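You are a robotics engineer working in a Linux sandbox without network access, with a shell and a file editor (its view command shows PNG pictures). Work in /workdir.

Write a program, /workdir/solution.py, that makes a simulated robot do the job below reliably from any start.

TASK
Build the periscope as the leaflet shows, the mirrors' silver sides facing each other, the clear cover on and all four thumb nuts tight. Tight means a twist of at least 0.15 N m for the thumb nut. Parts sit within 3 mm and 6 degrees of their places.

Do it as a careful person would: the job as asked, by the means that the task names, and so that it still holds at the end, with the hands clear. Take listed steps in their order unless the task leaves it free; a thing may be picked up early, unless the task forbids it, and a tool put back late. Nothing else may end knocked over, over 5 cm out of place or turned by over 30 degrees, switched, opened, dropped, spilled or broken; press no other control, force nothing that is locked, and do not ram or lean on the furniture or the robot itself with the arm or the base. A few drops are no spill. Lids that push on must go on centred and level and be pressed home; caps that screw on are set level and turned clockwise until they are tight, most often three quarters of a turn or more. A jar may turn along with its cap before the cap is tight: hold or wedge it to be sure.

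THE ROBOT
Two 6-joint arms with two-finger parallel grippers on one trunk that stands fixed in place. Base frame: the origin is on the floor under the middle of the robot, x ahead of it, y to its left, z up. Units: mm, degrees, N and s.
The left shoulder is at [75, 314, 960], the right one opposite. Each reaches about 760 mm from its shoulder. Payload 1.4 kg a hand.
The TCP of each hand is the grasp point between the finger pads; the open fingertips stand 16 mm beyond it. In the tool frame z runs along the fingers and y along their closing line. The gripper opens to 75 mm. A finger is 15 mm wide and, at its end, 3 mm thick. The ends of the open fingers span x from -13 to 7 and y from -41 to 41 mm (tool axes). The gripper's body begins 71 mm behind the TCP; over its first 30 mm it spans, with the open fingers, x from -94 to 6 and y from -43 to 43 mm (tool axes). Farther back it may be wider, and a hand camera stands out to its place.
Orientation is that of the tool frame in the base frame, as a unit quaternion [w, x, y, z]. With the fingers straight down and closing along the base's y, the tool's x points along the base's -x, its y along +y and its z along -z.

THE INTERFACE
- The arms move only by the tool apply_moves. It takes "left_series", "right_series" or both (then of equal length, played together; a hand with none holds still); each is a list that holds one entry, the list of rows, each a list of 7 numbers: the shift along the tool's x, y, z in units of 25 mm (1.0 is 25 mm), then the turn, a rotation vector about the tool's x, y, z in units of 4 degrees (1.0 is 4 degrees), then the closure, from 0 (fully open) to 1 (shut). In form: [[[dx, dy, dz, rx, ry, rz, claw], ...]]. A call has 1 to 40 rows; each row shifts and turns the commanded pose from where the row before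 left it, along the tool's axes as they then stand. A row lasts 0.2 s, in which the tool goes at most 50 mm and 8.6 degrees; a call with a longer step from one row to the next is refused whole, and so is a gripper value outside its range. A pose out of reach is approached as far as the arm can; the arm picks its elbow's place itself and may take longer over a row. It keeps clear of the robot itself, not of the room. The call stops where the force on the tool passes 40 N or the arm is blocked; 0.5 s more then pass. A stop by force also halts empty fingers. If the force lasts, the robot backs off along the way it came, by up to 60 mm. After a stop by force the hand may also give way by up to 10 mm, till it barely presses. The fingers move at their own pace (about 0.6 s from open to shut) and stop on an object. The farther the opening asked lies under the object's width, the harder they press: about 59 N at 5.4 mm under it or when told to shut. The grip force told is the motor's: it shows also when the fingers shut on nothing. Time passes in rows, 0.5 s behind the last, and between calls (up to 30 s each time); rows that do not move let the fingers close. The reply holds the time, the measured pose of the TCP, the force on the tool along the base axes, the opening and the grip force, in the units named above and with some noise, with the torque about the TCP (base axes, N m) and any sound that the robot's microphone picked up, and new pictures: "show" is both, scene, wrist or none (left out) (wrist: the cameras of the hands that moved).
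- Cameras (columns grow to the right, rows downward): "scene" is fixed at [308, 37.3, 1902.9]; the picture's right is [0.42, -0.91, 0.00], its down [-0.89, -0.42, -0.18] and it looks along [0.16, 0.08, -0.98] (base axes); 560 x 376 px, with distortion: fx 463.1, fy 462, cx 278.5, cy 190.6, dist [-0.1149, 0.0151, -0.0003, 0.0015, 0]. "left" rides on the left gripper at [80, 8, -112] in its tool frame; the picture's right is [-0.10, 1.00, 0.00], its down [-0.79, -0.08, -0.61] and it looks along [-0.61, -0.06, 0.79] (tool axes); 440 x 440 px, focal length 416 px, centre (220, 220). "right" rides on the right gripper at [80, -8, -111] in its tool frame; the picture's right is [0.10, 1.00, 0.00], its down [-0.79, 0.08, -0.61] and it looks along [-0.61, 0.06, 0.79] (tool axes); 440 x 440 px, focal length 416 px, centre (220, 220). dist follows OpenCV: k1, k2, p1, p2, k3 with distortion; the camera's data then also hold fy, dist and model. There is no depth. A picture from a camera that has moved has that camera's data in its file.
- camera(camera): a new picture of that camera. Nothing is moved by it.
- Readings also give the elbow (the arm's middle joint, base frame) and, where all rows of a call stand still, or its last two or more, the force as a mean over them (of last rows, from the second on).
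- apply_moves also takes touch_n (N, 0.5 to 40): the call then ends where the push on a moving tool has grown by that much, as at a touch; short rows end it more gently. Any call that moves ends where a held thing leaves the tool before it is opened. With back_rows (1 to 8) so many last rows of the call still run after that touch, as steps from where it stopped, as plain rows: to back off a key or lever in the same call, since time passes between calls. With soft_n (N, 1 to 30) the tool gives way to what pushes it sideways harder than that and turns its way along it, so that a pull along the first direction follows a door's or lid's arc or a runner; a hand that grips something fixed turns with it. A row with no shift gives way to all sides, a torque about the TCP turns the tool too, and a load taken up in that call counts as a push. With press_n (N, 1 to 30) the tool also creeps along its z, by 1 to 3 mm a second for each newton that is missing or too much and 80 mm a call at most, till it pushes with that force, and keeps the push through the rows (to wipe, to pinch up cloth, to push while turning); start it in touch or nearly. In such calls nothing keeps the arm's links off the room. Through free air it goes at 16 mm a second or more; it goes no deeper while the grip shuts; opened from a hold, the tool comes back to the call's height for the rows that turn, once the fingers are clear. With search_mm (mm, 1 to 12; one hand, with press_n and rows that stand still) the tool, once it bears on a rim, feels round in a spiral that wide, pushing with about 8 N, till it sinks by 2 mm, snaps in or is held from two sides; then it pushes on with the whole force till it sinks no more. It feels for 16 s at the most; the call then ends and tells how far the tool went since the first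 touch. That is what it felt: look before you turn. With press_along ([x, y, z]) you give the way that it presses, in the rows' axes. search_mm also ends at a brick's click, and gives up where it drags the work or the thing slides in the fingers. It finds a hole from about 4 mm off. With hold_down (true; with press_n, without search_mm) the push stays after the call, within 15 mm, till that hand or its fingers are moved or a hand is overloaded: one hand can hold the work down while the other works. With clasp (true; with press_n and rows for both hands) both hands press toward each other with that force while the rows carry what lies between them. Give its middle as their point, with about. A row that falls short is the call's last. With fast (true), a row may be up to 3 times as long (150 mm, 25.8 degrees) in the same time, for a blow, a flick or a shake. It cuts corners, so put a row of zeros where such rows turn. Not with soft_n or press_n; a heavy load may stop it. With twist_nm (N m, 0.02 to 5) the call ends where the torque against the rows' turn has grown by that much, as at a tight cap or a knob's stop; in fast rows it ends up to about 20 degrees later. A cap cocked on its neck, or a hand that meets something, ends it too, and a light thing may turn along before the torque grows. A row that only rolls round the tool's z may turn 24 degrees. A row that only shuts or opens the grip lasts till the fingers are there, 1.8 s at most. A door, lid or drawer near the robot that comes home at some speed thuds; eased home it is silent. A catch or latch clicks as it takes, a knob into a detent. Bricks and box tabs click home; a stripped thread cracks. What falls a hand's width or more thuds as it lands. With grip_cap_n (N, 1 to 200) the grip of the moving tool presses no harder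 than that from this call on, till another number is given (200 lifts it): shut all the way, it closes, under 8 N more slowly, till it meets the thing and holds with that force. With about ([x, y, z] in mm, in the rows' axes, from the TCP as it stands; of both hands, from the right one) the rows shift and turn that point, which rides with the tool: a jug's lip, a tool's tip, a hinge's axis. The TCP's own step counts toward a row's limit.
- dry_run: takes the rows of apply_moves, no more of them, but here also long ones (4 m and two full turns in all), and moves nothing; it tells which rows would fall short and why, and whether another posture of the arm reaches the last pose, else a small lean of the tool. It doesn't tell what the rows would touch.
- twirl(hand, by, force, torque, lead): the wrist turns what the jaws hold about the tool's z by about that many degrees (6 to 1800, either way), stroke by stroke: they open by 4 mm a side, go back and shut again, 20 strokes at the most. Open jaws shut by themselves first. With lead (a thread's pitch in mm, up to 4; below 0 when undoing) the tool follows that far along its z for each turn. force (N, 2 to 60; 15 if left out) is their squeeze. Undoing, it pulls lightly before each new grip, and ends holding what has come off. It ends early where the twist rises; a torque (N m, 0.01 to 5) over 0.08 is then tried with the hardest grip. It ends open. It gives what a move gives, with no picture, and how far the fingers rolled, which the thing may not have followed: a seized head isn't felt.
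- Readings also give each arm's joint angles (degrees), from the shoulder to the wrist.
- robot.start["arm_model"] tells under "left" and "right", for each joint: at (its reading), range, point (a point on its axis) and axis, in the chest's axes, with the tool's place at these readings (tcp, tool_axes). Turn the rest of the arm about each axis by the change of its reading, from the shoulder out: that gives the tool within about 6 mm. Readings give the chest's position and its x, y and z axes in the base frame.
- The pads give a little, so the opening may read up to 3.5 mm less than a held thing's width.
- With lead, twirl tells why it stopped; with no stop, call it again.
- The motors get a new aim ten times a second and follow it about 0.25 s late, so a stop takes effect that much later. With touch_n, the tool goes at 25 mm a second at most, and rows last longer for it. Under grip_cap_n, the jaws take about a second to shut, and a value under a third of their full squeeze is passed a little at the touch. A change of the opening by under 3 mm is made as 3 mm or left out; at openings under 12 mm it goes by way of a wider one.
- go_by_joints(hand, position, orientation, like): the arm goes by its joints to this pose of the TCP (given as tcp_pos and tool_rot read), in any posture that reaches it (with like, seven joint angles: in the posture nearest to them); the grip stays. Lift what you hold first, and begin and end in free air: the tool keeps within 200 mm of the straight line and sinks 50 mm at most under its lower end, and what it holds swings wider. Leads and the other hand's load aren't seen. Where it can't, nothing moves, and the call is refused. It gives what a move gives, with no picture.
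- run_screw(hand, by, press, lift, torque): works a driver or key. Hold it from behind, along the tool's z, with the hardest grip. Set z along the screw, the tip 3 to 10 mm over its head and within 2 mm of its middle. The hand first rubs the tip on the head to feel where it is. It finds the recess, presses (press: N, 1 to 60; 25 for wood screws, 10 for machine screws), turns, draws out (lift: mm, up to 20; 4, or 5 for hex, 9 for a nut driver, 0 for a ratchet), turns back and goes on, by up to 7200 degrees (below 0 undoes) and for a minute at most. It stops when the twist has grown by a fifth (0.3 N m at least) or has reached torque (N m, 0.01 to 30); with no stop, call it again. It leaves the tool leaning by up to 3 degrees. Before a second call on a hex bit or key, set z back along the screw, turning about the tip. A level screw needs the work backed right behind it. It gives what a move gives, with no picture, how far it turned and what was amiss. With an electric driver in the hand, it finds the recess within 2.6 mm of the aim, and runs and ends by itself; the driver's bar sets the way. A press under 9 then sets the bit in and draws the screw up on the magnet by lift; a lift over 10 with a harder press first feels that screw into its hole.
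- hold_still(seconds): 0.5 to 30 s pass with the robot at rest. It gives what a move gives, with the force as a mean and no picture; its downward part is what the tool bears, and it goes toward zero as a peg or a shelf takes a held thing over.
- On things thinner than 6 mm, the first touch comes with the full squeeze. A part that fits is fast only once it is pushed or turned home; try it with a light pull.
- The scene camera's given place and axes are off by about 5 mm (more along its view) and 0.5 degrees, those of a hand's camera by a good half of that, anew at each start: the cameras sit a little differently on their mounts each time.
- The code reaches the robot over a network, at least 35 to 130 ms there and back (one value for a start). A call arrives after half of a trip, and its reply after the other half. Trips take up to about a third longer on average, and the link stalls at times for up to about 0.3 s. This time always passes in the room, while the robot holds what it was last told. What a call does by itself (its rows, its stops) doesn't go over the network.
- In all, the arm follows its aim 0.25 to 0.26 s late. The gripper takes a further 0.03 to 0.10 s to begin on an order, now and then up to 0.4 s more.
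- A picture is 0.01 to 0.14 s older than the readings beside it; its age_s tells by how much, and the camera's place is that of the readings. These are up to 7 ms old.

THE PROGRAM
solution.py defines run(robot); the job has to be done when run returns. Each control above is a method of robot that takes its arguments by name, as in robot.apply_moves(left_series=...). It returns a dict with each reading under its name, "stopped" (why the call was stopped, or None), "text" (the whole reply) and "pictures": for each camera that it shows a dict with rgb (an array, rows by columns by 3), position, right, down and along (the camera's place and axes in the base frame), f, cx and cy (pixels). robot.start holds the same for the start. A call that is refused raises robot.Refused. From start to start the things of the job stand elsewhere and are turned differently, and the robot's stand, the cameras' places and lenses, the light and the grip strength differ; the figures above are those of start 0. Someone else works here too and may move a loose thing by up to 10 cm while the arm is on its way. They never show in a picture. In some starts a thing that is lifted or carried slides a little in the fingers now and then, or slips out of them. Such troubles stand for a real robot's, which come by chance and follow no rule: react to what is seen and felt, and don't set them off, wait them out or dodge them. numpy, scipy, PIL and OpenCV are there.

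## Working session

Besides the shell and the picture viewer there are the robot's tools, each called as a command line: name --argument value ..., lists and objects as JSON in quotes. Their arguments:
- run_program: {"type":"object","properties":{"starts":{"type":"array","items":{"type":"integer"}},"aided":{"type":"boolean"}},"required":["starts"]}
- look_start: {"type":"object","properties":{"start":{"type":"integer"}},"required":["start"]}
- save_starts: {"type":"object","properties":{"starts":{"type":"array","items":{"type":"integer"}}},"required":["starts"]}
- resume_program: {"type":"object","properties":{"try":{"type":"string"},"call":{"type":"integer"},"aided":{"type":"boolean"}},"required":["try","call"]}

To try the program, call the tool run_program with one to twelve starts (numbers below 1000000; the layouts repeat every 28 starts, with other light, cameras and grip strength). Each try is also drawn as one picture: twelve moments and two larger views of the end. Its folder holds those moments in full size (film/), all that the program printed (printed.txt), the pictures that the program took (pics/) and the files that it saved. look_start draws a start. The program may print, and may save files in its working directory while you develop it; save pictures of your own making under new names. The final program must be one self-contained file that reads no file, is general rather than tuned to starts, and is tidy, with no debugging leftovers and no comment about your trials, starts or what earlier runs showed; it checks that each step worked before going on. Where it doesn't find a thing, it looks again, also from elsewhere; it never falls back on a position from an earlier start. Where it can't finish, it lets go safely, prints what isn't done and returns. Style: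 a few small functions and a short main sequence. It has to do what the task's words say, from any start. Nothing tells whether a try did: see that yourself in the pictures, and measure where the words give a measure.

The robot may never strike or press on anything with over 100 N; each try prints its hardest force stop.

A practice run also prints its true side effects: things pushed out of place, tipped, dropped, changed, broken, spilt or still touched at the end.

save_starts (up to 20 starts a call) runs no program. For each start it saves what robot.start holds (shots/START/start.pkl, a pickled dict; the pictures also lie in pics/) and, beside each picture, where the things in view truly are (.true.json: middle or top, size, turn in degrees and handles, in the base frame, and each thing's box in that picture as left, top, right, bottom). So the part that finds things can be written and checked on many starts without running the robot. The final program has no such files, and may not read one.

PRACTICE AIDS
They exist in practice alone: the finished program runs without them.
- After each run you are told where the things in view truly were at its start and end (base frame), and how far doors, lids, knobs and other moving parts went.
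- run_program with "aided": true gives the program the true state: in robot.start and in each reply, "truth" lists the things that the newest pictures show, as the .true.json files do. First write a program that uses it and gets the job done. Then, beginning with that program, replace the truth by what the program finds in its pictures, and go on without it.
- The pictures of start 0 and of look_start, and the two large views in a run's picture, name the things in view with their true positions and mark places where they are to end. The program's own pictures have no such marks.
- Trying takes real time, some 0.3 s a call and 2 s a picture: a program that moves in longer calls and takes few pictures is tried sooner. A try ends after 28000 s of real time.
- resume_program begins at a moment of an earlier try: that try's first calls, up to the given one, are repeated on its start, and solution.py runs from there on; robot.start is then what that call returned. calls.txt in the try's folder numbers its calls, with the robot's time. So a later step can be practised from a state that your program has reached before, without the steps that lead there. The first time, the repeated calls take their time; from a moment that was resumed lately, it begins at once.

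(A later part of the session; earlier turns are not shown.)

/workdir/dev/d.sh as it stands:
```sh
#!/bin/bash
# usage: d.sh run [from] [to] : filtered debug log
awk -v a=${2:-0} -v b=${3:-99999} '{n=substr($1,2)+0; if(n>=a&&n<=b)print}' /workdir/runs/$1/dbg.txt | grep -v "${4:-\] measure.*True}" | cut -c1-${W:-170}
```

```bash
cd /workdir; cat src/f_nuts.py
```

```text
# ---------------------------------------------------------------- finding the loose nuts

def off_tray(tray, point):
    """How far a point lies outside a tray's outline; below zero inside."""
    return (abs(apply(inv(tray.pose), point)[:2]) - tray.half[:2]).max()


def spots_in(bench, view):
    """Points on the table where a view may show loose nuts, and their pixels."""
    spots = []
    for pixel in dark_spots(view):
        on_mat = off_tray(bench.mat, view.ground(pixel, TABLE + 16)) < 0
        point = view.ground(pixel, (bench.mat.top if on_mat else TABLE) + 10)
        aside = min(off_tray(bench.board, point), off_tray(bench.rack, point),
                    off_tray(bench.board, view.ground(pixel, TRAY_TOP + NUT_HOME)) - 8)
        if aside > 0 and point[0] > bench.front - 80 and norm(point - bench.right.root) < 760:
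            spots.append((point, pixel))
    return spots


def look_for_nuts(bench, everywhere):
    """Lists the spots that may be nuts: sure ones first, of these the ones on the cover's board."""
    arm, mat = choose(bench, bench.right), bench.mat
    arm.claw = 0.0
    views = [arm.look_at(mat.pose[:3, 3] + [x, y, 0], 395, aside) for x, y, aside in (
        (-80, -60, 0), (-40, -110, 0), (40, -175, 25), (120, -60, -30), (80, 20, 0))]
    if sum(bench.measure(view, mat) for view in views) < 2:
        if not bench.find_mat(views):
            look_for_mat(bench)
    if everywhere:
        views += sweep(bench, arm)
    points = [point for view in views for point, _ in spots_in(bench, view)]
    groups = []
    while points:
        near = max(([p for p in points if norm(p - q) < 20] for q in points), key=len)
        points = [p for p in points if not any(p is q for q in near)]
        groups.append((np.median(near, axis=0), len(near)))
    groups.sort(key=lambda group: (group[1] < 2, off_tray(mat, group[0]) > 0, group[0][0]))
    bench.spots = [point for point, _ in groups]
    say('spots', [(*p[:2].round().tolist(), n) for p, n in groups])


def examine(bench, point, aside=40):
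    """The pose of the nut near a point, or None; also the other spots that are seen near it.
    The hand goes low only when a look from higher up has shown a nut."""
    arm = choose(bench, bench.right)
    arm.claw, views = 0.0, []
    for lookout in ((240, aside, TABLE + 110), (185, 0, TABLE + 62)):
        views.append(arm.look_at(point, *lookout))
        bench.measure(views[-1], bench.mat)
        spots = sorted(spots_in(bench, views[-1]), key=lambda spot: norm(spot[0] - point))
        if not spots or norm(spots[0][0] - point) > 35:
            spots.insert(0, (point, views[-1].pixels(inv(views[-1].camera), point)))
        point, pixel = spots[0]
        beyond = off_tray(bench.mat, point)
        grounds = [bench.mat.top] * int(beyond < 12) + [TABLE] * int(beyond > -12)
        nut = find_nut(views, pixel, grounds)
        if nut is None:
            break
    return nut, [other for other, _ in spots[1:]]


def next_nut(bench):
    for everywhere, aside in ((False, 40), (False, -30), (True, 5)):
        look_for_nuts(bench, everywhere)
        while bench.spots:
            nut, others = examine(bench, bench.spots.pop(0), aside)
            if nut is not None:
                return nut, others
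    raise Failed("no loose nut is to be seen")


# ---------------------------------------------------------------- picking a nut up

NUT_OPENING, LEANS = 40, np.arange(-38, 45, 2)


def obstacles(bench, others):
    """The periscope and the other nuts, as blocks."""
    return bench.obstacles() + [(raised(pose(point), 14), np.zeros(2), 16)
                                for point in others + bench.spots]


def steps_left(tilt):
    """About how many more grips a nut needs that is let go at this tilt."""
    return np.interp(tilt, [0, 20, 21, 67, 68, 90, 108, 109, 159, 160, 180],
                     [1, 1.5, 9, 9, 2.5, 2, 2.5, 9, 9, 3.5, 3])


def nut_grips(nut):
    """Grips by the rim or the faces: the nut's frame, the tool's pose, the width, and the share
    of the nut's side that the pads cover."""
    rim = [(nut @ turn(z=angle), 1, 0.0, 2 * NUT_BODY[0]) for angle in range(0, 360, 10)]
    faces = [(nut, 2, -2.5, NUT_BODY[2] - NUT_COLLAR[1])]
    touched = {1: np.outer(np.linspace(-6, 6, 9), UP),
               2: np.pad(ring(np.array([4, 4]), 4), ((0, 0), (0, 1)))}
    ways = np.array([turn(y=-lean) @ shift(x, 0, depth - TIP)
                     for lean, x, depth in product(range(-36, 55, 4), (-2, 1, 4), (1, 3.5, 6))])
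    for (frame, axis, middle, width), sign in [*product(rim, [1]), *product(faces, (1, -1))]:
        closing = sign * frame[:3, axis]
        if abs(closing[2]) < 0.45:
            down = unit(closing * closing[2] - UP)
            axes = np.c_[np.cross(closing, down), closing, down]
            tools = pose(apply(frame, UP * middle), axes) @ ways
            x, _, z = np.moveaxis(apply(inv(tools) @ frame, touched[axis]), -1, 0)
            shares = ((z < TIP - 1) & (x < 4.8) & (x > 0.89 * (z - TIP) - 4.3)).mean(1)
            yield from ((frame, T, width, share) for T, share in zip(tools, shares) if share > 0.4)


def choose_grip(bench, nut, others):
    """The grip that takes a nut safely and furthest toward standing flat side up.

    Returns the nut's frame, the tool's pose in it, the width, and the lean at which to set it
    down: None if it is fit for a stud as it is."""
    frames, tools, widths, shares = map(np.array, zip(*nut_grips(nut)))
    known = max(apply(bench.mat.pose, corners(bench.mat.half))[:, 0].max() + 10, nut[0, 3] + 30)
    blocks = obstacles(bench, others) + [
        bench.mat.block, (shift(z=TABLE), np.full(2, 2000), 0),
        (shift(known + 500, 0, TABLE + 90), np.array([500, 2000]), 0)]
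    room = bench.right.room(tools, raised(tools, 10))
    clear = np.full(len(tools), -9.0)
    clear[room > 0] = clearance(apply(tools[room > 0], hand_outline(NUT_OPENING)), blocks)
    holds = inv(frames) @ tools
    ups = holds[:, 2, :3] @ np.array([facing(0, lean)[2, :3] for lean in LEANS]).T
    steps = steps_left(np.degrees(np.arccos(np.clip(ups, -1, 1))))
    upright = (abs(tools[:, 2, 1]) < 0.05) & (abs(tools[:, 2, 0] + 0.06) < 0.16)
    ready = (nut[2, 2] > 0.999) & upright
    cost = np.where(ready, abs(tools[:, 2, 0]), steps.min(1))
    merit = (np.minimum(room, 4) + 5 * np.minimum(room - 1, 0) + np.minimum(clear, 3)
             + 4 * np.minimum(clear - 1.5, 0) + 4 * shares - 3 * abs(tools[:, 2, 1]) - 3 * cost)
    k = merit.argmax()
    say('grip', 'tilt %.0f' % np.degrees(np.arccos(min(nut[2, 2], 1))), nut[:3, 3], 'az %.0f lean %.0f side %.0f' % (bearing(-tools[k, :, 0]), -np.degrees(np.arcsin(tools[k, 2, 0])), np.degrees(np.arcsin(tools[k, 2, 1]))), 'room %.1f clear %.1f share %.2f cost %.2f w %.0f' % (room[k], clear[k], shares[k], cost[k], widths[k]), None if ready[k] else LEANS[steps[k].argmin()])
    if room[k] < 0 or clear[k] < -3:
        raise Failed("a nut lies where the hand cannot take it")
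    return frames[k], holds[k], widths[k], None if ready[k] else LEANS[steps[k].argmin()]


def take_nut(bench, nut, hold, width):
    arm = bench.right
    arm.travel(arm.above(nut @ hold @ shift(z=-30), 25))
    arm.move(nut @ hold @ shift(z=-30))
    view = arm.look()
    bench.measure(view, bench.mat)
    seen, share = locate([view], nut_edges, slid(view, nut_edges, nut), [3, 3, 3, 2, 2, 0.01])
    say('nut again', gap(nut, seen), share)
    if share < 0.5:
        leave(arm, 60)
        raise Failed("the nut was not where it had been")
    middle = view.ground(view.pixels(inv(view.camera), seen[:3, 3]), (nut + seen)[2, 3] / 2)
    grasp(arm, pose(middle, nut[:3, :3]) @ hold, width, NUT_OPENING)
    lift(arm, 75)


def work_place(bench, others):
    """An upright pose on the cover's board where the hand has room to lean both ways."""
    places = np.array([pose(apply(bench.mat.pose, [x, y, 0])) @ turn(z=azimuth) for x, y, azimuth
                       in product(range(-90, 91, 30), range(-60, 61, 30), range(-120, 121, 15))])
    tools = [raised(places, 12) @ facing(0, lean) @ shift(z=4 - TIP)
             for lean in (LEANS[0], 0, LEANS[-1])]
    blocks = obstacles(bench, others)
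    clear = np.min([clearance(apply(T, hand_outline(NUT_OPENING)), blocks) for T in tools], axis=0)
    room = bench.right.room(*tools, *[raised(T, 40) for T in tools])
    merit = np.minimum(np.minimum(room, clear / 2), 8) - places[:, 0, 3] / 200
    k = merit.argmax()
    say('work place', places[k, :3, 3], bearing(places[k, :, 0]), room[k], clear[k])
    return places[k]


def set_down(bench, hold, lean, others):
    """Sets the held nut on the cover's board with the hand at some lean; returns where."""
    arm, place = bench.right, work_place(bench, others)
    tool = place @ facing(0, lean)
    nut = tool @ inv(hold)
    point = place[:3, 3] + UP * rest_height(np.degrees(np.arccos(np.clip(nut[2, 2], -1, 1))))
    tool = shift(*(point - nut[:3, 3])) @ tool
    arm.travel(arm.above(tool, 60))
    arm.settle(raised(tool, 5), 0.8, 2)
    arm.move(raised(tool, -1), step=3)
    say('set down', gap(tool, arm.pose), arm.force)
    arm.origin = None
    arm.grip(NUT_OPENING)
    arm.move(tool @ shift(z=-25), arm.above(tool @ shift(z=-25), 40))
    return point


def fetch_nut(bench):
    """Takes a nut, turning it flat side up first; returns the tool's pose in its frame."""
    nut, others = next_nut(bench)
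    for _ in range(7):
        frame, hold, width, lean = choose_grip(bench, nut, others)
        take_nut(bench, frame, hold, width)
        if lean is None:
            return hold
        nut, others = examine(bench, set_down(bench, hold, lean, others))
        if nut is None:
            break
    raise Failed("the nut could not be turned flat side up")


# ---------------------------------------------------------------- screwing the nuts on

# A stroke turns a nut between two swings of the hand; so many leave it just above the cover.
SWINGS, RUN_DOWN = np.linspace(70, -70, 43), 12
# Heights of a nut above the board: just set on, and bearing on the cover.
NUT_LOOSE, NUT_HOME = 71.0, 65.5
# Where a nut is dabbed on its stud: how far off its middle, and which way from the closing line.
DABS = [(5, 0), (0, 0), (1.7, 270), (1.7, 90), (5, 180), (0, 0),
        *product([1.7], (210, 30, 330, 150)), *product([3.2], range(0, 360, 45))]
# The wrist's torque: the most that a free nut shows, and what one shows that bears over 0.15 N m.
FREE_TWIST, TIGHT_TWIST = 0.13, 0.21


def over_stud(arm, board_poses, stud, swing):
    """The hand's pose for turning a nut, swung from the arm's own direction."""
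    point = apply(board_poses @ shift(*stud), [UP * (NUT_HOME + 12)])[..., 0, :]
    azimuth = bearing(np.moveaxis(point - arm.root, -1, 0)) + swing
    places = np.stack([point[..., 0], point[..., 1], azimuth], -1)
    return level(places, point[..., 2]) @ facing(0) @ shift(x=1.5)


def board_ahead(board, tools):
    """How squarely the camera faces the board from these poses, up to what is enough to see it."""
    return np.minimum((unit(tools[:, :3, 3] - board.pose[:3, 3]) * tools[:, :3, 0]).sum(1), 0.4)


def stud_room(bench, arm, board_poses, stud):
    """The degrees that an arm has to spare at a stud; none where it juts out over the table."""
    tools = [over_stud(arm, board_poses, stud, swing) for swing in SWINGS[::21]]
    inside = tools[0][..., 0, 3] - bench.front + 85
    return np.minimum(arm.room(*raised(np.array(tools), 12)), inside / 4)


def reach_stud(bench, studs, arms):
    """One of these arms and a stud that it can work on; the board is moved if there is none."""
    def rooms(poses, studs=studs, arms=arms):
        return np.sort([np.max([stud_room(bench, arm, poses, stud) for arm in arms], axis=0)
                        for stud in studs], axis=0)

    def two(poses, spare):
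        return rooms(poses)[-2:][0] > spare

    def all_four(poses, spare):
        return two(poses, spare) & (rooms(poses, STUDS, (bench.left, bench.right))[0] > spare)

    if rooms(bench.board.pose)[-1] < 2.5:
        bring(bench, bench.board, all_four, two, lambda poses, spare: rooms(poses)[-1] > spare)
    return max(product(arms, studs),
               key=lambda way: stud_room(bench, way[0], bench.board.pose, way[1]))


def lower_nut(bench, seat, hold):
    """Dabs the held nut on a stud, first with its collar to feel the tip, then ever wider around
    the middle.  The nut is on when it sinks well below the tip, or bears the board as it rises."""
    arm, board, tip, lightest = bench.right, bench.board, -np.inf, np.inf
    for radius, angle in DABS:
        nut = board.seen @ seat @ shift(*turn(z=bearing(hold[:, 1]) + angle)[:3, 0] * radius)
        arm.settle(raised(nut, 9) @ hold)
        wiggle = [raised(nut, -3.5) @ turn(z=roll) @ hold for roll in (0, 6, -6, 6, -6, 0)]
        arm.move(*wiggle, step=3)
        bench.loosen(board, 2)
        say('  dab', radius, angle, gap(nut @ hold, arm.pose), arm.reading[2, 3], arm.force)
        if radius < 5 and arm.reading[2, 3] < tip - 2:
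            return True
        tip = max(tip, arm.reading[2, 3])
        arm.move(raised(nut, 12) @ hold, step=5)
        view, load = arm.look(), -arm.force[2]
        say('  load', load)
        if load > lightest + 3.4:
            arm.move(raised(nut, -1) @ hold, step=3)
            return True
        lightest = min(lightest, load)
        if not bench.measure(view, board, (inv(hold), NUT_BOX)):
            break
    leave(arm, 50)
    return False


def start_nut(bench, stud):
    """Fetches a nut and sets it on a stud."""
    arm, board = bench.right, bench.board
    hold = fetch_nut(bench)
    for _ in range(3):
        seats = np.array([shift(*stud, NUT_LOOSE) @ turn(z=angle) for angle in range(0, 360, 15)])
        tools = board.pose @ seats @ hold
        clear = clearance(apply(tools, hand_outline(NUT_OPENING)), [
            (board.pose @ COVER_SEAT @ raised(HANDLE_PLACE, HANDLE[2]), HANDLE, 0)])
        room = np.minimum(arm.room(tools, raised(tools, 15)), clear)
        seat = seats[(np.minimum(room, 6) + 2 * board_ahead(board, tools) + room / 100).argmax()]
        views = approach(bench, arm, board, seat @ hold, (60, 35, 16), (inv(hold), NUT_BOX))
        seen = in_hand(views, nut_edges, hold)
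        say('in hand nut', twist(inv(hold) @ seen))
        if lower_nut(bench, seat, seen):
            release(arm, NUT_OPENING, 40)
            board.nuts[stud] = 0
            return
    raise Failed("the nut does not go onto its stud")


def nut_height(board, view, stud):
    """How high the nut on a stud stands above the board; None if it is not seen there."""
    seat = board.seen @ shift(*stud, (NUT_LOOSE + NUT_HOME) / 2)
    nut, share = locate([view], nut_edges, seat, [0.4, 0.4, 4, 1, 1, 0.01], (14, 9, 6))
    say('nut height', (inv(board.seen) @ nut)[:3, 3], share, nut[:2,3], board.place)
    if share < 0.5 and not board.nuts[stud]:
        del board.nuts[stud]
    return (inv(board.seen) @ nut)[2, 3] if share >= 0.5 else None


def watch_nut(bench, arm, stud):
    """Brings a hand around the nut on a stud.  Yields the nut's height and the way of a stroke,
    after a new look each time."""
    def strokes(board_pose):
        return np.array([over_stud(arm, board_pose, stud, swing) for swing in SWINGS])

    board, way = bench.board, None
    choose(bench, arm).claw = 1 - NUT_OPENING / 75
    lookout = board_ahead(board, strokes(board.pose)).argmax()
    *_, view = approach(bench, arm, board, inv(board.pose) @ strokes(board.pose)[lookout], (45, 15))
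    for _ in range(12):
        fresh, height = strokes(board.seen), nut_height(board, view, stud)
        if height is None or norm(gap(arm.pose, fresh[lookout])[:2]) > 12 or arm.room(*fresh) < 0:
            break
        if way is None or norm(gap(way[0], fresh[0])[:2]) > 3.5:
            way = fresh
            swing(arm, way, 0)
            arm.settle(way[0])
        yield height, way
        bench.loosen(board, 3)
        swing(arm, way, lookout)
        view = arm.look()
        if not bench.measure(view, board):
            break
    leave(arm, 90)
    arm.claw = 0.0
    find_tray(bench, arm, board)
    raise Failed("the nut is not in sight on its stud, or does not go down")


def swing(arm, way, to):
    """Turns the hand along a stroke's way, to one of its poses."""
    at = np.argmin([norm(gap(T, arm.pose)[3:]) for T in way])
    if at != to:
        arm.move(*way[np.linspace(at, to, (abs(to - at) + 3) // 2).round().astype(int)[1:]])


@contextmanager
def nut_held(arm, way, force=25):
    """Grips a nut at the start of a stroke, so lightly that the pads slip before anything else
    gives.  Yields the stroke's way, which presses a little on the nut."""
    swing(arm, way, 0)
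    if not 2 * NUT_BODY[0] - 3.5 < arm.grip(0, force) < 2 * NUT_BODY[0] + 1.5:
        raise Failed("the grip missed the nut")
    yield raised(way, -2.5)
    arm.grip(36)


def fit_nut(bench):
    """Sets a nut on and runs it down to just above the cover.  Tightened before the others are
    on, it would lever the cover up."""
    arm, strokes = bench.right, bench.board.nuts
    loose = [stud for stud in strokes if strokes[stud] < RUN_DOWN]
    _, stud = reach_stud(bench, loose or [stud for stud in STUDS if stud not in strokes], [arm])
    if not loose:
        start_nut(bench, stud)
    for _, way in watch_nut(bench, arm, stud):
        for _ in range(4):
            with nut_held(arm, way) as pressed:
                arm.move(*pressed[::2])
                say('stroke', arm.torque)
                strokes[stud] = RUN_DOWN if arm.torque > TIGHT_TWIST else strokes[stud] + 1
            if strokes[stud] == RUN_DOWN:
                return leave(arm, 60)


def wind(arm, way, torques):
    """One stroke, in short steps where the nut resists; adds the wrist's torques to a list.
    The grip is firmer if the pads have slipped before."""
    k, step = 0, 1
    with nut_held(arm, way, 30 if excess(torques) > 0.05 else 25) as pressed:
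        while k < len(way) - 1 and excess(torques) < 0.25 and arm.opening > 2 * NUT_BODY[0] - 2.5:
            arm.move(*pressed[k + 1:k + 1 + step][::-2][::-1])
            k, step = k + step, 6 if arm.torque < FREE_TWIST else 1
            torques.append(arm.torque)
            say('wind', k, arm.torque, arm.opening)


def excess(torques):
    """By how much the latest torques, taken together, have passed that of a tight nut."""
    return sum(max(torque - TIGHT_TWIST, 0) for torque in torques[-30:])


def tighten_nut(bench):
    """Each nut is tightened twice, as its neighbour's tightening may ease it."""
    times, torques = bench.tightened, []
    due = [(x, y) for x, y in STUDS if times[x, y] <= min(times[x, -y], 1)]
    arm, stud = reach_stud(bench, due, (bench.left, bench.right))
    for height, way in watch_nut(bench, arm, stud):
        wind(arm, way, torques)
        if excess(torques) >= 0.25 and height < NUT_LOOSE - 1.5:
            break
    print(f"nut {STUDS.index(stud) + 1}: {np.mean(sorted(torques)[-3:]):.2f} N m at the wrist")
    times[stud] += 1
    bench.loosen(bench.board, 8)
    leave(arm, 60)
```

```bash
cd /workdir; cat src/d_move.py
```

```text
# ---------------------------------------------------------------- looking around

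# Where the hands look from: x, y, azimuth.  The right hand's are mirrored.
LOOKOUTS = [(300, 300, 0), (330, 130, -20), (330, 260, -55), (330, 350, 25), (400, 340, 15),
            (280, 150, -55), (330, 40, -40), (250, 340, 45), (230, 250, -10)]


def rest(arm):
    """Takes an arm out of the other's way."""
    T = shift(210, 1.15 * arm.root[1], 990) @ facing(0)
    if norm(gap(arm.pose, T)[:3]) > 40:
        arm.travel(T)


def choose(bench, arm):
    rest(bench.left if arm is bench.right else bench.right)
    return arm


def sweep(bench, arm):
    """Yields views of one half of the table."""
    side = np.sign(choose(bench, arm).root[1])
    for x, y, azimuth in LOOKOUTS:
        arm.travel(arm.above(shift(x, side * y, 990) @ facing(side * azimuth), 0))
        yield arm.look()


def calibrate(bench, arm):
    """Measures the camera's colour cast and its place on the hand."""
    for view in sweep(bench, arm):
        if bench.find_mount(view):
            arm.balance = view.balance()
            return
    raise Failed(f"the {arm.side} camera does not show the fingers clearly")


def find_tray(bench, arm, tray, held=None):
    """Finds a tray anew: from around where it was, then from everywhere; returns the view."""
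    around = (arm.look_at(tray.pose[:3, 3], 360, aside) for aside in (0, 40, -40))
    for view in chain(around if tray.seen is not None else (), sweep(bench, arm)):
        if bench.measure(view, tray, held, anywhere=True):
            return view
    raise Failed(f"the {tray.name} is not to be seen")


def survey(bench):
    left, right, board, rack = bench.left, bench.right, bench.board, bench.rack
    calibrate(bench, left)
    find_tray(bench, left, rack)
    for aside in (30, -30):
        view = left.look_at(rack.pose[:3, 3], 330, aside)
        if bench.measure(view, rack, anywhere=True):
            for k in np.flatnonzero([slot[0] == "mirror" for slot in SLOTS]):
                bench.mirror_turned[k] = red_side(view, rack.pose @ rack.seat(k)) > 0
    if not bench.mirror_turned:
        raise Failed("the mirrors are not to be seen")
    calibrate(bench, right)
    with suppress(Failed):
        find_tray(bench, right, board)
    for arm in (left, right):
        find_tray(bench, choose(bench, arm), board)
        for aside in (40, -40):
            bench.measure(arm.look_at(board.pose[:3, 3], 310, aside), board, anywhere=True)
    look_for_mat(bench)
    look_for_cover(bench)


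def look_for_mat(bench):
    views = []
    for view in sweep(bench, bench.right):
        views.append(view)
        if len(views) >= 4 and bench.find_mat(views):
            return
    raise Failed("the cover's board is not to be seen")


def look_for_cover(bench):
    arm, middle = choose(bench, bench.right), bench.mat.pose[:3, 3]
    if bench.cover is not None:
        view = arm.look_at(bench.cover[:3, 3], 300)
        cover, share = locate([view], cover_edges, bench.cover, [5, 5, 3, 2, 2, 2], (14, 9, 6))
        if share > 0.65:
            bench.cover = cover
            return
    for x, y in ((0, 40), (-90, 90), (70, 90), (-80, -60), (70, -60), (-40, 200)):
        cover = find_cover(arm.look_at(middle + [x, y, 0], 320))
        if cover is not None:
            bench.cover = cover
            return
    raise Failed("the cover is not to be seen")


def approach(bench, arm, tray, T, heights, held=None):
    """Comes down over a pose T in a tray's frame; returns the views, one from each height."""
    for _ in range(3):
        if arm.room(tray.pose @ T) < 0:
            break
        arm.travel(arm.above(tray.pose @ T, heights[0]))
        views = []
        for k, height in enumerate(heights):
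            before = tray.pose @ T
            if k:
                way = np.linspace(heights[k - 1], height, 4)[1:]
                arm.move(*[arm.above(tray.seen @ T, h) for h in way])
            views.append(arm.look())
            found = bench.measure(views[-1], tray, held)
            if not found or norm(gap(before, tray.pose @ T)[:3]) > 12:
                leave(arm, max(heights[0], 100) - height)
                find_tray(bench, arm, tray, held)
                break
        else:
            return views
    raise Failed(f"the {tray.name} is not where the arm can work on it")


def leave(arm, height):
    """Rises from where the hand is."""
    start = arm.pose
    arm.move(*[arm.above(start, h) for h in np.linspace(0, height, 6)[1:]])


# ---------------------------------------------------------------- sliding the board and the rack

def part_hold(flip, lean):
    """The tool's pose in the frame of a wall, pane or mirror that it holds by the top."""
    return turn(z=flip) @ shift(-4, 0, HEIGHT / 2 - 20 + TIP) @ facing(0, lean)


def cover_hold(flip, lean):
    return turn(z=flip) @ shift(-4, 0, 2 * PLATE[2] + 6 + TIP) @ facing(0, lean)


def rim_hold(side, x, inner, outer, flip, lean):
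    """A handhold on the strip between a tray's edge and an empty slot."""
    T = turn(z=side) @ shift(x, (inner + outer) / 2, -7) @ facing(flip, lean) @ shift(z=-TIP)
    return T, outer - inner, outer - inner + 5


def handholds(tray):
    """Ways to take hold of a tray: the tool's pose in its frame, the width held, the opening."""
    ways = list(product((0, 10, 20), (0, 180)))
    if tray.covered:
        return [(COVER_SEAT @ cover_hold(flip, lean), 2 * HANDLE[1], 45) for lean, flip in ways]
    if any(tray.filled):
        return [(tray.seat(k) @ part_hold(flip, lean), THICK, 30) for lean, flip in ways
                for k in np.flatnonzero(tray.filled)]
    if tray.slots is SLOTS:
        return [rim_hold(side, x, 108.5, 130, flip, lean)
                for lean, flip in ways for x in (36, -36) for side in (90, -90)]
    rim = list(product((0, 10, 20), (0, 180), (-10, -35, 12)))
    rim += [(lean, flip, x) for lean in (0, 10, 20, 30) for flip, x in ((0, -55), (180, 55))]
    return [rim_hold(side, x, 43.5, 60, flip, lean) for lean, flip, x in rim for side in (0, 180)]


def route(bench, tray, suits):
    """The shortest free way, as a list of places, to a place whose pose suits; or None."""
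    blocks = [other.block for other in (bench.board, bench.rack, bench.mat) if other is not tray]
    if tray is bench.board:
        blocks.append((shift(-35) @ level(bench.home, TRAY_TOP), bench.rack.half + [35, 0, 0], 0))
    if not bench.board.covered:
        blocks.append((raised(bench.cover, 30), PLATE, 0))
    steps = [np.arange(-20, 21) * 10, np.arange(-20, 21) * 10, np.arange(-32, 33) * 6]
    places = np.stack(np.meshgrid(*steps, indexing="ij"), -1) + tray.place
    outline = np.pad(ring(tray.half, 20), ((0, 0), (0, 1)))
    clear = np.array([clearance(apply(level(slab, TABLE), outline), blocks) for slab in places])
    start = (20, 20, 32)
    on_table = (places[..., 0] > min(bench.front, tray.place[0]) - 1) & (
        places[..., 0] < max(bench.home[0], tray.place[0]) + 1)
    free = on_table & (clear > min(12, clear[start] - 2))
    front = np.zeros_like(free)
    front[start] = True
    wave = np.where(front, 0, -1)
    while front.any():
        cells = np.argwhere(front & (clear > 12))
        good = cells[suits(level(places[tuple(cells.T)], tray.top))] if len(cells) else []
        if len(good):
            way = [good[norm(good - start, axis=1).argmin()]]
            for count in range(wave.max() - 1, -1, -1):
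                near = np.argwhere(wave == count)
                near = near[abs(near - way[-1]).max(1) == 1]
                straight = start + (way[-1] - start) * count / (count + 1)
                way.append(near[norm(near - straight, axis=1).argmin()])
            return places[tuple(np.array(way[::-1]).T)]
        front = binary_dilation(front, np.ones((3, 3, 3))) & free & (wave < 0)
        wave[front] = wave.max() + 1
    return None


def drag(bench, tray, places):
    """Slides a tray along as much of a way as one grip allows."""
    poses, options = level(places, tray.top), []
    for arm, (T, width, opening) in product((bench.left, bench.right), handholds(tray)):
        room = np.minimum.accumulate(arm.room(poses @ T, raised(poses @ T, 20)))
        count = int((room > 3).sum())
        options.append(((count, min(room[count - 1], 10)), arm, T, width, opening))
    (count, _), arm, T, width, opening = max(options, key=lambda option: option[0])
    if count < 2:
        raise Failed(f"the {tray.name} is out of reach")
    choose(bench, arm).claw = 0.0
    approach(bench, arm, tray, T, (115, 40))
    start = tray.place.copy()
    if norm(start - places[0]) > 15:
        return leave(arm, 75)
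    grasp(arm, tray.seen @ T, width, opening)
    play = 5 * (width == THICK) * unit(gap(poses[0], poses[count - 1])[:3])
    way = shift(*play) @ poses[1:count] @ inv(poses[0]) @ arm.pose
    if tray is bench.rack and not any(tray.filled):
        # Raised at the grip, it cannot catch on the table's edge.
        arm.move(raised(arm.pose, 8), step=3)
        way[:-1, 2, 3] += 8
    arm.haul(way)
    end = arm.pose @ inv(T)
    tray.place[:] = *end[:2, 3], start[2] + wrap(bearing(end[:, 0]) - start[2])
    bench.loosen(tray, 6)
    release(arm, opening, 115)
    arm.claw = 0.0
    find_tray(bench, arm, tray)
    if tray is bench.rack:
        bench.pulled += tray.place - start


def bring(bench, tray, *wishes):
    """Slides a tray until wish(its pose, degrees to spare) holds, for the first one that can."""
    for wish in wishes:
        for _ in range(6):
            if wish(tray.pose[None], 2.5)[0]:
                return
            way = route(bench, tray, lambda poses: wish(poses, 6))
            if way is None:
                break
            drag(bench, tray, way)
    raise Failed(f"the {tray.name} could not be brought into reach")


def grasp(arm, T, width, opening):
    """Comes in along the fingers to T and grips a thing of this width."""
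    def reach(goal):
        arm.settle(goal, 0.6, 3)
        miss = twist(inv(goal) @ arm.pose)
        return norm(miss[:2]) < 3.5 and miss[2] > -4.5

    arm.claw = 1 - opening / 75
    arm.move(T @ shift(z=-27), still=3)
    there = all(reach(goal) or reach(goal) for goal in (T @ shift(z=-12), T))
    if not (there and width - 3.5 < arm.grip(0) < width + 1.5):
        release(arm, opening, 100)
        raise Failed("the grip missed")


def lift(arm, height):
    arm.origin = arm.pose
    arm.move(arm.above(arm.origin, 12), step=8)
    leave(arm, height - 12)


def release(arm, opening, height):
    arm.origin = None
    arm.relax()
    arm.grip(opening)
    leave(arm, height)
```

```bash
cd /workdir; grep -nE 'route|bring|drag|FAILED|DONE' runs/028_start149/dbg.txt | cut -c1-200 | tail -50; W=170 dev/d.sh 028_start149 860 900
```

```text
16:[59] DONE finding the things
18:[59] route board 16 [598.33  15.74  62.71] [448.33  55.74  26.71]
41:[136] DONE the end wall in groove 1
61:[175] DONE the end wall in groove 2
63:[175] route rack 5 [556.57 293.39   0.62] [516.57 293.39   0.62]
85:[239] DONE the long wall in groove 3
87:[239] route rack 6 [518.33 296.28   2.54] [468.33 296.28   2.54]
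109:[301] DONE the long wall in groove 4
129:[339] DONE the pane in groove 5
148:[381] DONE the pane in groove 6
167:[421] DONE the mirror in groove 7
186:[457] DONE the mirror in groove 8
188:[457] route rack 10 [459.35 291.27   4.24] [549.35 301.27   4.24]
193:[485] DONE the rack in its place
208:[526] DONE the cover
264:[682] DONE thumb nut 1
266:[682] route board None
267:[682] route board None
268:[682] route board 6 [448.72  66.76  26.15] [498.72  46.76  38.15]
337:[879] DONE thumb nut 2
339:[879] route board None
340:[879] route board None
341:[879] route board None
342:[879] FAILED fit_nut () the board could not be brought into reach
343:[883] route board None
344:[883] route board None
345:[883] route board None
346:[883] FAILED fit_nut () the board could not be brought into reach
347:[885] route board None
348:[885] route board None
349:[885] route board None
350:[885] FAILED fit_nut () the board could not be brought into reach
351:[887] route board None
352:[887] route board None
353:[887] route board None
354:[887] FAILED fit_nut () the board could not be brought into reach
355:[889] route board None
356:[889] route board None
357:[889] route board None
358:[889] FAILED fit_nut () the board could not be brought into reach
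[862] nut height [-119.08   49.07   69.01] 0.9864864864864865 [371.94  16.02] [496.6   48.51  37.02]
[865] stroke 0.03
[869] stroke 0.07
[873] stroke 0.05
[877] stroke 0.02
[879] DONE thumb nut 2
[879] TIME 1058.3 1376.0 real 1521 cpu 77
[879] route board None
[879] route board None
[879] route board None
[879] FAILED fit_nut () the board could not be brought into reach
[883] route board None
[883] route board None
[883] route board None
[883] FAILED fit_nut () the board could not be brought into reach
[885] route board None
[885] route board None
[885] route board None
[885] FAILED fit_nut () the board could not be brought into reach
[887] route board None
[887] route board None
[887] route board None
[887] FAILED fit_nut () the board could not be brought into reach
[889] route board None
[889] route board None
[889] route board None
[889] FAILED fit_nut () the board could not be brought into reach
```

```bash
cd /workdir; cat src/c_things.py; cat src/g_main.py; sed -n 1,20p runs/028_start149/dbg.txt | cut -c1-200; ls runs/028_start149 | head -30; cat dev/k2.py
```

```text
# ---------------------------------------------------------------- the cover and the nuts

PLATE, HANDLE, ROUND = np.array([131, 60, 3.0]), np.array([40, 11, 13.0]), 4.0
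COVER_SEAT, HANDLE_PLACE = shift(z=HEIGHT - SUNK), shift(z=2 * PLATE[2] + HANDLE[2])
# A nut's frame lies in the middle of its body, z toward its flat side.  Radius, bottom and top:
NUT_BODY, NUT_COLLAR = (12.8, -6.5, 6.5), (7.5, -11.5, -6.5)
NUT_HOLE, NUT_BOX = 3.3, np.full(3, 14)


def locate(views, model, T, spread, reaches=(10, 6)):
    """Refines the pose of a thing whose edges are model(eye); also tells the share that agrees."""
    v, spread, shares = np.zeros(6), np.diag(np.square(spread)), []
    for view in views:
        before, mean = inv(view.camera) @ T, v
        for stage in (reaches, (4, 3, 2)):
            edges = model(inv(before @ untwist(v))[:3, 3])
            v, after, agree, seen = fit(view, edges, lambda v: before @ untwist(v), mean, spread,
                                        stage, v)
        spread = after + np.diag(np.repeat([1.0, 0.3], 3) ** 2)
        shares.append(agree / max(seen, 0.5 * len(edges.rows), 1))
    return T @ untwist(v), np.mean(shares)


def slid(view, model, T):
    """A pose shifted on its level to where the picture shows the thing's outline."""
    seen = inv(view.camera) @ T
    pixel = view.pixels(seen, np.zeros(3)) + model(inv(seen)[:3, 3]).best_shift(view, seen, 26)
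    return pose(view.ground(pixel, T[2, 3]), T[:3, :3])


def in_hand(views, model, hold, masked=True):
    """The tool's pose in the frame of the thing it holds, which may have slid away from hold."""
    def frame(v):
        return inv(hold @ untwist(v) @ views[0].arm.mount)

    def estimate(view):
        image, fits = view.clear if masked else view.rgb, []
        for z, pitch in product((0, -4, -8), (0, -5, 5)):
            v = fit(view, edges, frame, np.zeros(6), spread, (12, 6, 3, 2), [0, 0, z, 0, pitch, 0],
                    image)[0]
            at, normal = edges.drawn(view, frame(v))
            contrast = np.average(edges.contrast(image, at[:, None], normal)[:, 0],
                                  weights=1 / edges.rows[:, 10])
            fits.append((contrast - 0.005 * v @ inv(spread) @ v, v))
        say('   estimate', *max(fits, key=lambda f: f[0]))
        show(view, edges, frame(max(fits, key=lambda f: f[0])[1]), 'hand')
        return max(fits, key=lambda f: f[0])[1]

    edges = model(inv(frame(np.zeros(6)))[:3, 3])
    spread = np.diag(np.square([3, 0.3, 4, 0.3, 2.5, 0.3]))
    return hold @ untwist(np.median([estimate(view) for view in views], axis=0))


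def held_part_edges(kind, hold, eye):
    """The outline of a part, as far as it stands clear of the fingers that hold it."""
    edges = Edges()
    edges.add_box(np.eye(4), part_half(kind), eye, kind, rounded=1.5, floor=True, spacing=1)
    ends = abs(edges.rows[:, 4]) > 0.9
    edges.rows[~ends, 10] = 3
    edges.rows = edges.rows[ends | (apply(inv(hold), edges.rows[:, :3])[:, 0] > 12)]
    return edges


def red_side(view, T):
    """Whether the mirror at pose T has its red back toward its own +y (1) or -y (-1)."""
    side = np.sign(apply(inv(T), view.camera[:3, 3])[1])
    face = [(x, side * THICK / 2, z) for x, z in product(range(-24, 25, 6), range(0, 22, 4))]
    red = np.nanmean(sample(likeness(view, "mirror"), view.pixels(inv(view.camera) @ T, face)))
    return side if red > 0.5 else -side


def seating(view, tray, k):
    """How the part in slot k stands off its seat, and how well the picture shows it."""
    kind, seat = tray.slots[k][0], tray.seat(k)

    def model(eye):
        edges = Edges()
        edges.add_box(shift(z=SUNK / 2), part_half(kind) - UP * SUNK / 2, eye, kind, rounded=1.0,
                      spacing=2)
        for T, half in tray.solids():
            edges.hide(inv(seat) @ T, half + 1.0, eye)
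        return edges

    T, share = locate([view], model, tray.seen @ seat, [0.5, 0.4, 4, 2, 3, 0.3], (14, 9, 6))
    return twist(inv(tray.seen @ seat) @ T), share


def cover_edges(eye):
    """The cover's frame lies in the middle of its plate's underside."""
    edges = Edges()
    edges.add_box(shift(z=PLATE[2]), PLATE, eye, "steel", 1.5, floor=True, spacing=6)
    edges.hide(HANDLE_PLACE, HANDLE + 1, eye)
    edges.add_box(HANDLE_PLACE, HANDLE, eye, "wood", rounded=ROUND, floor=True, spacing=2.5)
    return edges


def find_cover(view):
    """The cover's pose, or None."""
    inside = np.concatenate([ring(HANDLE - inset, 4) for inset in (3, 7)])
    layers = [("handle", TABLE + 38, inside), ("not handle", TABLE + 38, ring(HANDLE + 24))]
    fits = [locate([view], cover_edges, shift(*place[:2], TABLE + 12) @ turn(z=place[2]),
                   [8, 8, 3, 3, 3, 4], (14, 9, 6))
            for place, _ in search([view], layers, HALF_TURN)]
    T, share = max(fits, key=lambda f: f[1])
    return T if share > 0.6 else None


def nut_edges(eye):
    edges = Edges()
    for radius, low, high in (NUT_BODY, NUT_COLLAR):
        edges.add_circle(radius, low, "dark", bulge=-1)
        edges.add_circle(radius, high, "dark", bulge=1)
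        for side in (1, -1) if norm(eye[:2]) > radius else ():
            out = turn(z=bearing(eye) + side * np.degrees(np.arccos(radius / norm(eye[:2]))))[:3, 0]
            edges.add(out * radius + UP * low, out * radius + UP * high, out, "dark", spacing=2)
    points, along, outward = edges.rows[:, :3], edges.rows[:, 3:6], edges.rows[:, 6:9]
    sight = unit(points - eye)
    aside = unit(np.cross(sight, along))
    aside *= np.sign((aside * outward).sum(1, keepdims=True))
    rays = (points + aside * 0.5)[:, None] + sight[:, None] * np.arange(-30, 30, 0.5)[:, None]
    for radius, low, high in (NUT_BODY, NUT_COLLAR):
        heights = rays[..., 2]
        inside = (norm(rays[..., :2], axis=2) < radius) & (heights > low) & (heights < high)
        edges.rows[inside.any(1), 10] = 0
    edges.rows = edges.rows[edges.rows[:, 10] > 0]
    if abs(unit(eye)[2]) > 0.3:
        edges.add_circle(NUT_HOLE, NUT_BODY[2] if eye[2] > 0 else NUT_COLLAR[1], "dark", count=20)
    return edges


def dark_spots(view):
    """Pixels at the middles of dark grey patches as large as a nut and with a sharp outline."""
    red, _, blue = np.moveaxis(cv2.GaussianBlur(view.rgb, (0, 0), 1.0), -1, 0)
    around = cv2.morphologyEx(red.copy(), cv2.MORPH_CLOSE, np.ones((95, 95)))
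    shade = (red + 1) / (around + 1) + 0 * view.clear[..., 0]
    circle, spots = np.array([turn(z=angle)[:2, 0] for angle in range(0, 360, 12)]), []

    def stands_out(pixel, radius):
        rays = sample(shade, pixel + np.arange(0.6 * radius, 1.6 * radius)[:, None, None] * circle)
        rays = rays[:, ~np.isnan(rays).any(0)]
        return (rays.shape[1] > 10 and np.percentile((rays[5:] / rays[:-5]).max(0), 15) > 1.2
                and np.nanmedian(sample(shade, pixel + 0.45 * radius * circle)) < 0.55)

    for limit in (0.7, 0.6, 0.48, 0.38, 0.3):
        dark = np.uint8((shade < limit) & (abs(red - blue) < 0.17 * around))
        depth = cv2.distanceTransform(np.pad(dark, 1), cv2.DIST_L2, 5)[1:-1, 1:-1]
        while depth.max() > 4:
            pixel = np.array(np.unravel_index(depth.argmax(), depth.shape)[::-1])
            radius = view.f * 13 / norm(view.ground(pixel, TABLE + 15) - view.camera[:3, 3])
            new = all(norm(pixel - other) > 1.3 * radius for other in spots)
            if new and 3 < 0.5 * radius < depth.max() < 1.3 * radius and stands_out(pixel, radius):
                spots.append(pixel)
            cv2.circle(depth, pixel, int(max(1.4 * radius, 1.5 * depth.max())), 0, -1)
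    return spots


def rest_height(tilt):
    """How high the middle of a nut's body is when it touches the ground at some tilt."""
    across, along = np.sin(np.radians(tilt)), np.cos(np.radians(tilt))
    return max(radius * across - z * along
               for radius, *ends in (NUT_BODY, NUT_COLLAR) for z in ends)


def find_nut(views, pixel, grounds):
    """The pose of the nut that a pixel of the last view shows on one of some grounds, or None."""
    ways = [(0, 0, [5, 5, 2, 0.01, 0.01]), (180, 0, [5, 5, 2, 0.01, 0.01])]
    ways += [(tilt, heading, spread) for heading in range(0, 360, 30)
             for tilt, spread in ((90, [2, 5, 5, 15, 0.01]), (40, [4, 5, 4, 15, 10]))]
    fits = []
    for ground, (tilt, heading, spread) in product(grounds, ways):
        T = pose(views[-1].ground(pixel, ground + rest_height(tilt)))
        T = slid(views[-1], nut_edges, T @ turn(z=heading) @ turn(y=tilt))
        T, share = locate(views, nut_edges, T, [*spread, 0.01], (8, 6))
        fits.append((share - 0.05 * (tilt == 40), T))
    share, T = max(fits, key=lambda f: f[0])
    return T if share > 0.66 else None


# ---------------------------------------------------------------- the job

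def clear_hand(arm):
    """Puts back what a hand carries, opens it and lifts it away from the work."""
    arm.command = arm.reading
    if arm.origin is not None:
        leave(arm, max(arm.origin[2, 3] + 130 - arm.pose[2, 3], 1))
        arm.travel(arm.above(arm.origin, 130))
        arm.move(*[arm.above(arm.origin, height) for height in (90, 50, 15, 0)], step=10)
        arm.origin = None
    if arm.pose[2, 3] < 900:
        arm.grip(min(arm.opening + 14, 75))
        leave(arm, 910 - arm.pose[2, 3])
    arm.grip(75)


def attempt(bench, step, *details):
    """Does a step, starting it anew a few times if need be; tells whether it worked."""
    for _ in range(5):
        try:
            step(bench, *details)
            return True
        except (Failed, ValueError, bench.robot.Refused) as trouble:
            print(f"{step.__name__}: {trouble}")
            say('FAILED', step.__name__, details, trouble)
        for arm in (bench.left, bench.right):
            with suppress(Failed, bench.robot.Refused):
                clear_hand(arm)
    return False


def job():
    """The steps in the leaflet's order: what each is to bring about, its function and details."""
    parts = [(f"the {GROOVES[k][0]} in groove {k + 1}", set_part, k) for k in range(len(GROOVES))]
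    return [("finding the things", survey), *parts, ("the rack in its place", put_rack_back),
            ("the cover", fit_cover),
            *[(f"thumb nut {k + 1}", fit_nut) for k in range(len(STUDS))],
            *[("tightening the thumb nuts", tighten_nut)] * 2 * len(STUDS)]


def run(robot):
    bench, steps = Bench(robot), job()
    while steps and attempt(bench, *steps[0][1:]):
        say('DONE', steps[0][0])
        del steps[0]
        keep(bench, steps)
    for arm in (bench.left, bench.right):
        with suppress(Failed, robot.Refused):
            rest(arm)
    undone = "; ".join(dict.fromkeys(step[0] for step in steps))
    print(f"Not done: {undone}." if steps else "The periscope is built.")
[7] measure l rack True [311, 410] [549.29 289.47   0.52] d [549.29 289.47   0.52] local [-0.17 -0.18 -0.31 -0.04  0.04  0.  ]
[10] measure l rack True [148, 377] [553.11 285.4   -0.36] d [ 3.82 -4.07 -0.88] local [0.14 0.03 0.22 0.02 0.05 0.03]
[13] measure l rack True [340, 372] [553.97 285.82  -0.32] d [0.86 0.42 0.04] local [ 0.61  0.42  0.36 -0.06  0.01  0.14]
[20] measure r board False [100, 517] [0. 0. 0.] d [0. 0. 0.] local 
[23] measure r board True [250, 537] [602.22 -12.58  57.91] d [602.22 -12.58  57.91] local [-0.22 -0.05 -0.24 -0.01  0.05 -0.  ]
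[27] measure l board True [462, 514] [592.45   7.81  61.66] d [-9.76 20.39  3.75] local [-0.72 -0.51  0.61 -0.21  0.2  -0.05]
[30] measure l board True [460, 519] [592.72   7.15  61.46] d [ 0.27 -0.66 -0.19] local [-0.47 -0.54  0.32 -0.09  0.19 -0.13]
[33] measure l board True [471, 521] [592.95   6.51  61.16] d [ 0.23 -0.64 -0.3 ] local [-0.15 -0.08  0.85 -0.3   0.23 -0.05]
[38] measure r board True [115, 587] [597.51  14.49  62.33] d [4.56 7.98 1.17] local [ 0.51  0.67  0.36 -0.    0.05 -0.04]
[41] measure r board True [526, 586] [598.29  15.74  62.68] d [0.78 1.25 0.35] local [-0.56  1.07 -0.16  0.01  0.15  0.07]
[44] measure r board True [148, 520] [598.2   15.5   62.71] d [-0.1  -0.23  0.02] local [-0.66 -0.44  0.27 -0.03  0.04  0.04]
[56] measure r cover's board True [150, 250] [ 553.44 -236.56  -86.66] d [0.31 0.09 0.  ] local [-0.38 -0.19 -0.57 -0.05  0.09 -0.  ]
[56] measure r cover's board False [38, 137] [ 553.44 -236.56  -86.66] d [0. 0. 0.] local 
[56] measure r cover's board False [61, 123] [ 553.44 -236.56  -86.66] d [0. 0. 0.] local 
[56] measure r cover's board True [137, 149] [ 553.2  -237.11  -86.74] d [-0.24 -0.55 -0.08] local [-0.19 -1.31 -0.58 -0.16  0.05 -0.1 ]
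[59] DONE finding the things
[59] TIME 68.9 113.3 real 159 cpu 29
[59] route board 16 [598.33  15.74  62.71] [448.33  55.74  26.71]
[62] measure r board True [321, 329] [598.47  15.98  62.77] d [0.14 0.24 0.06] local [-0.2   1.19 -0.13  0.06  0.1   0.07]
[65] measure r board True [304, 320] [598.4   15.78  62.84] d [-0.08 -0.2   0.08] local [-1.64  1.84 -0.09  0.05  0.1   0.24]
calls.txt
calls2.txt
dbg.txt
film
film.png
log.pkl
o0007_rack.jpg
o0010_rack.jpg
o0013_rack.jpg
o0020_board.jpg
o0023_board.jpg
o0027_board.jpg
o0030_board.jpg
o0033_board.jpg
o0038_board.jpg
o0041_board.jpg
o0044_board.jpg
o0056_cover's board.jpg
o0059_loc.jpg
o0062_board.jpg
o0065_board.jpg
o0092_board.jpg
o0096_rack.jpg
o0099_rack.jpg
o0114_board.jpg
o0117_board.jpg
o0120_board.jpg
o0120_hand.jpg
o0136_board.jpg
o0136_loc.jpg
from replay import *
import time
P.TALK=0
def sim(s):
    t0=time.time()
    r=R();r.start=pickle.load(open(f'/workdir/shots/{s}/start.pkl','rb'));b=Bench(r);L=lay.layout(s);log=[]
    for tray,n,o in ((b.board,'grooved',OFF[0]),(b.rack,'rack',OFF[1]),(b.mat,'cover board',90)):
        t=lay.get(L,n)[0];tray.place[:]=*t['centre'][:2],wrap(t['yaw']+o,180)
    t=lay.get(L,'periscope cover')[0];b.cover=shift(*t['centre'][:2],752)@turn(z=t['yaw']+OFF[2])
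    b.mirror_turned={6:False,7:True}
    def drag(bench,tray,places):
        poses, options = level(places, tray.top), []
        for arm, (T, width, opening) in product((bench.left, bench.right), handholds(tray)):
            room = np.minimum.accumulate(arm.room(poses @ T, raised(poses @ T, 20)))
            count = int((room > 3).sum())
            options.append(((count, min(room[count - 1], 10)), arm, T, width, opening))
        (count, _), arm, T, width, opening = max(options, key=lambda option: option[0])
        if count < 2: raise Failed(f"the {tray.name} is out of reach")
        d=places[count-1]-tray.place;log.append('%s%s(%d,%d,%d)L%d%s'%(tray.name[0],arm.side[0],*d,round(-np.degrees(np.arcsin(T[2,0]))),T[:2,3].round() if width==21.5 else ''))
        tray.place+=d
        if tray is b.rack: b.pulled+=d
    P.drag=drag
    try:
        for g in range(8):
            slot,_,_=plan_part(b,g);b.rack.filled[slot]=False;b.board.filled[g]=True
        log.append('|');put_rack_back(b)
        log.append('|');bring(b,b.board,lambda *at: can_cover(b,*at));b.board.covered=True;log.append('|')
        st=list(STUDS)
        while st: st.remove(reach_stud(b,st,[b.right])[1])
        log.append('|');turns={s:0 for s in STUDS}
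        for _ in range(8):
            a,stud=reach_stud(b,[(x, y) for x, y in STUDS if turns[x, y] <= min(turns[x, -y], 1)],(b.left,b.right));turns[stud]+=1;log.append(a.side[0]+str(STUDS.index(stud)))
    except Failed as e: log.append('FAILED '+str(e))
    print(s,*log,b.pulled.round(),b.board.place.round(),'%.0fs'%(time.time()-t0),flush=True)
OFF=[0,90,0]
for s in sys.argv[1:]: sim(int(s))
```

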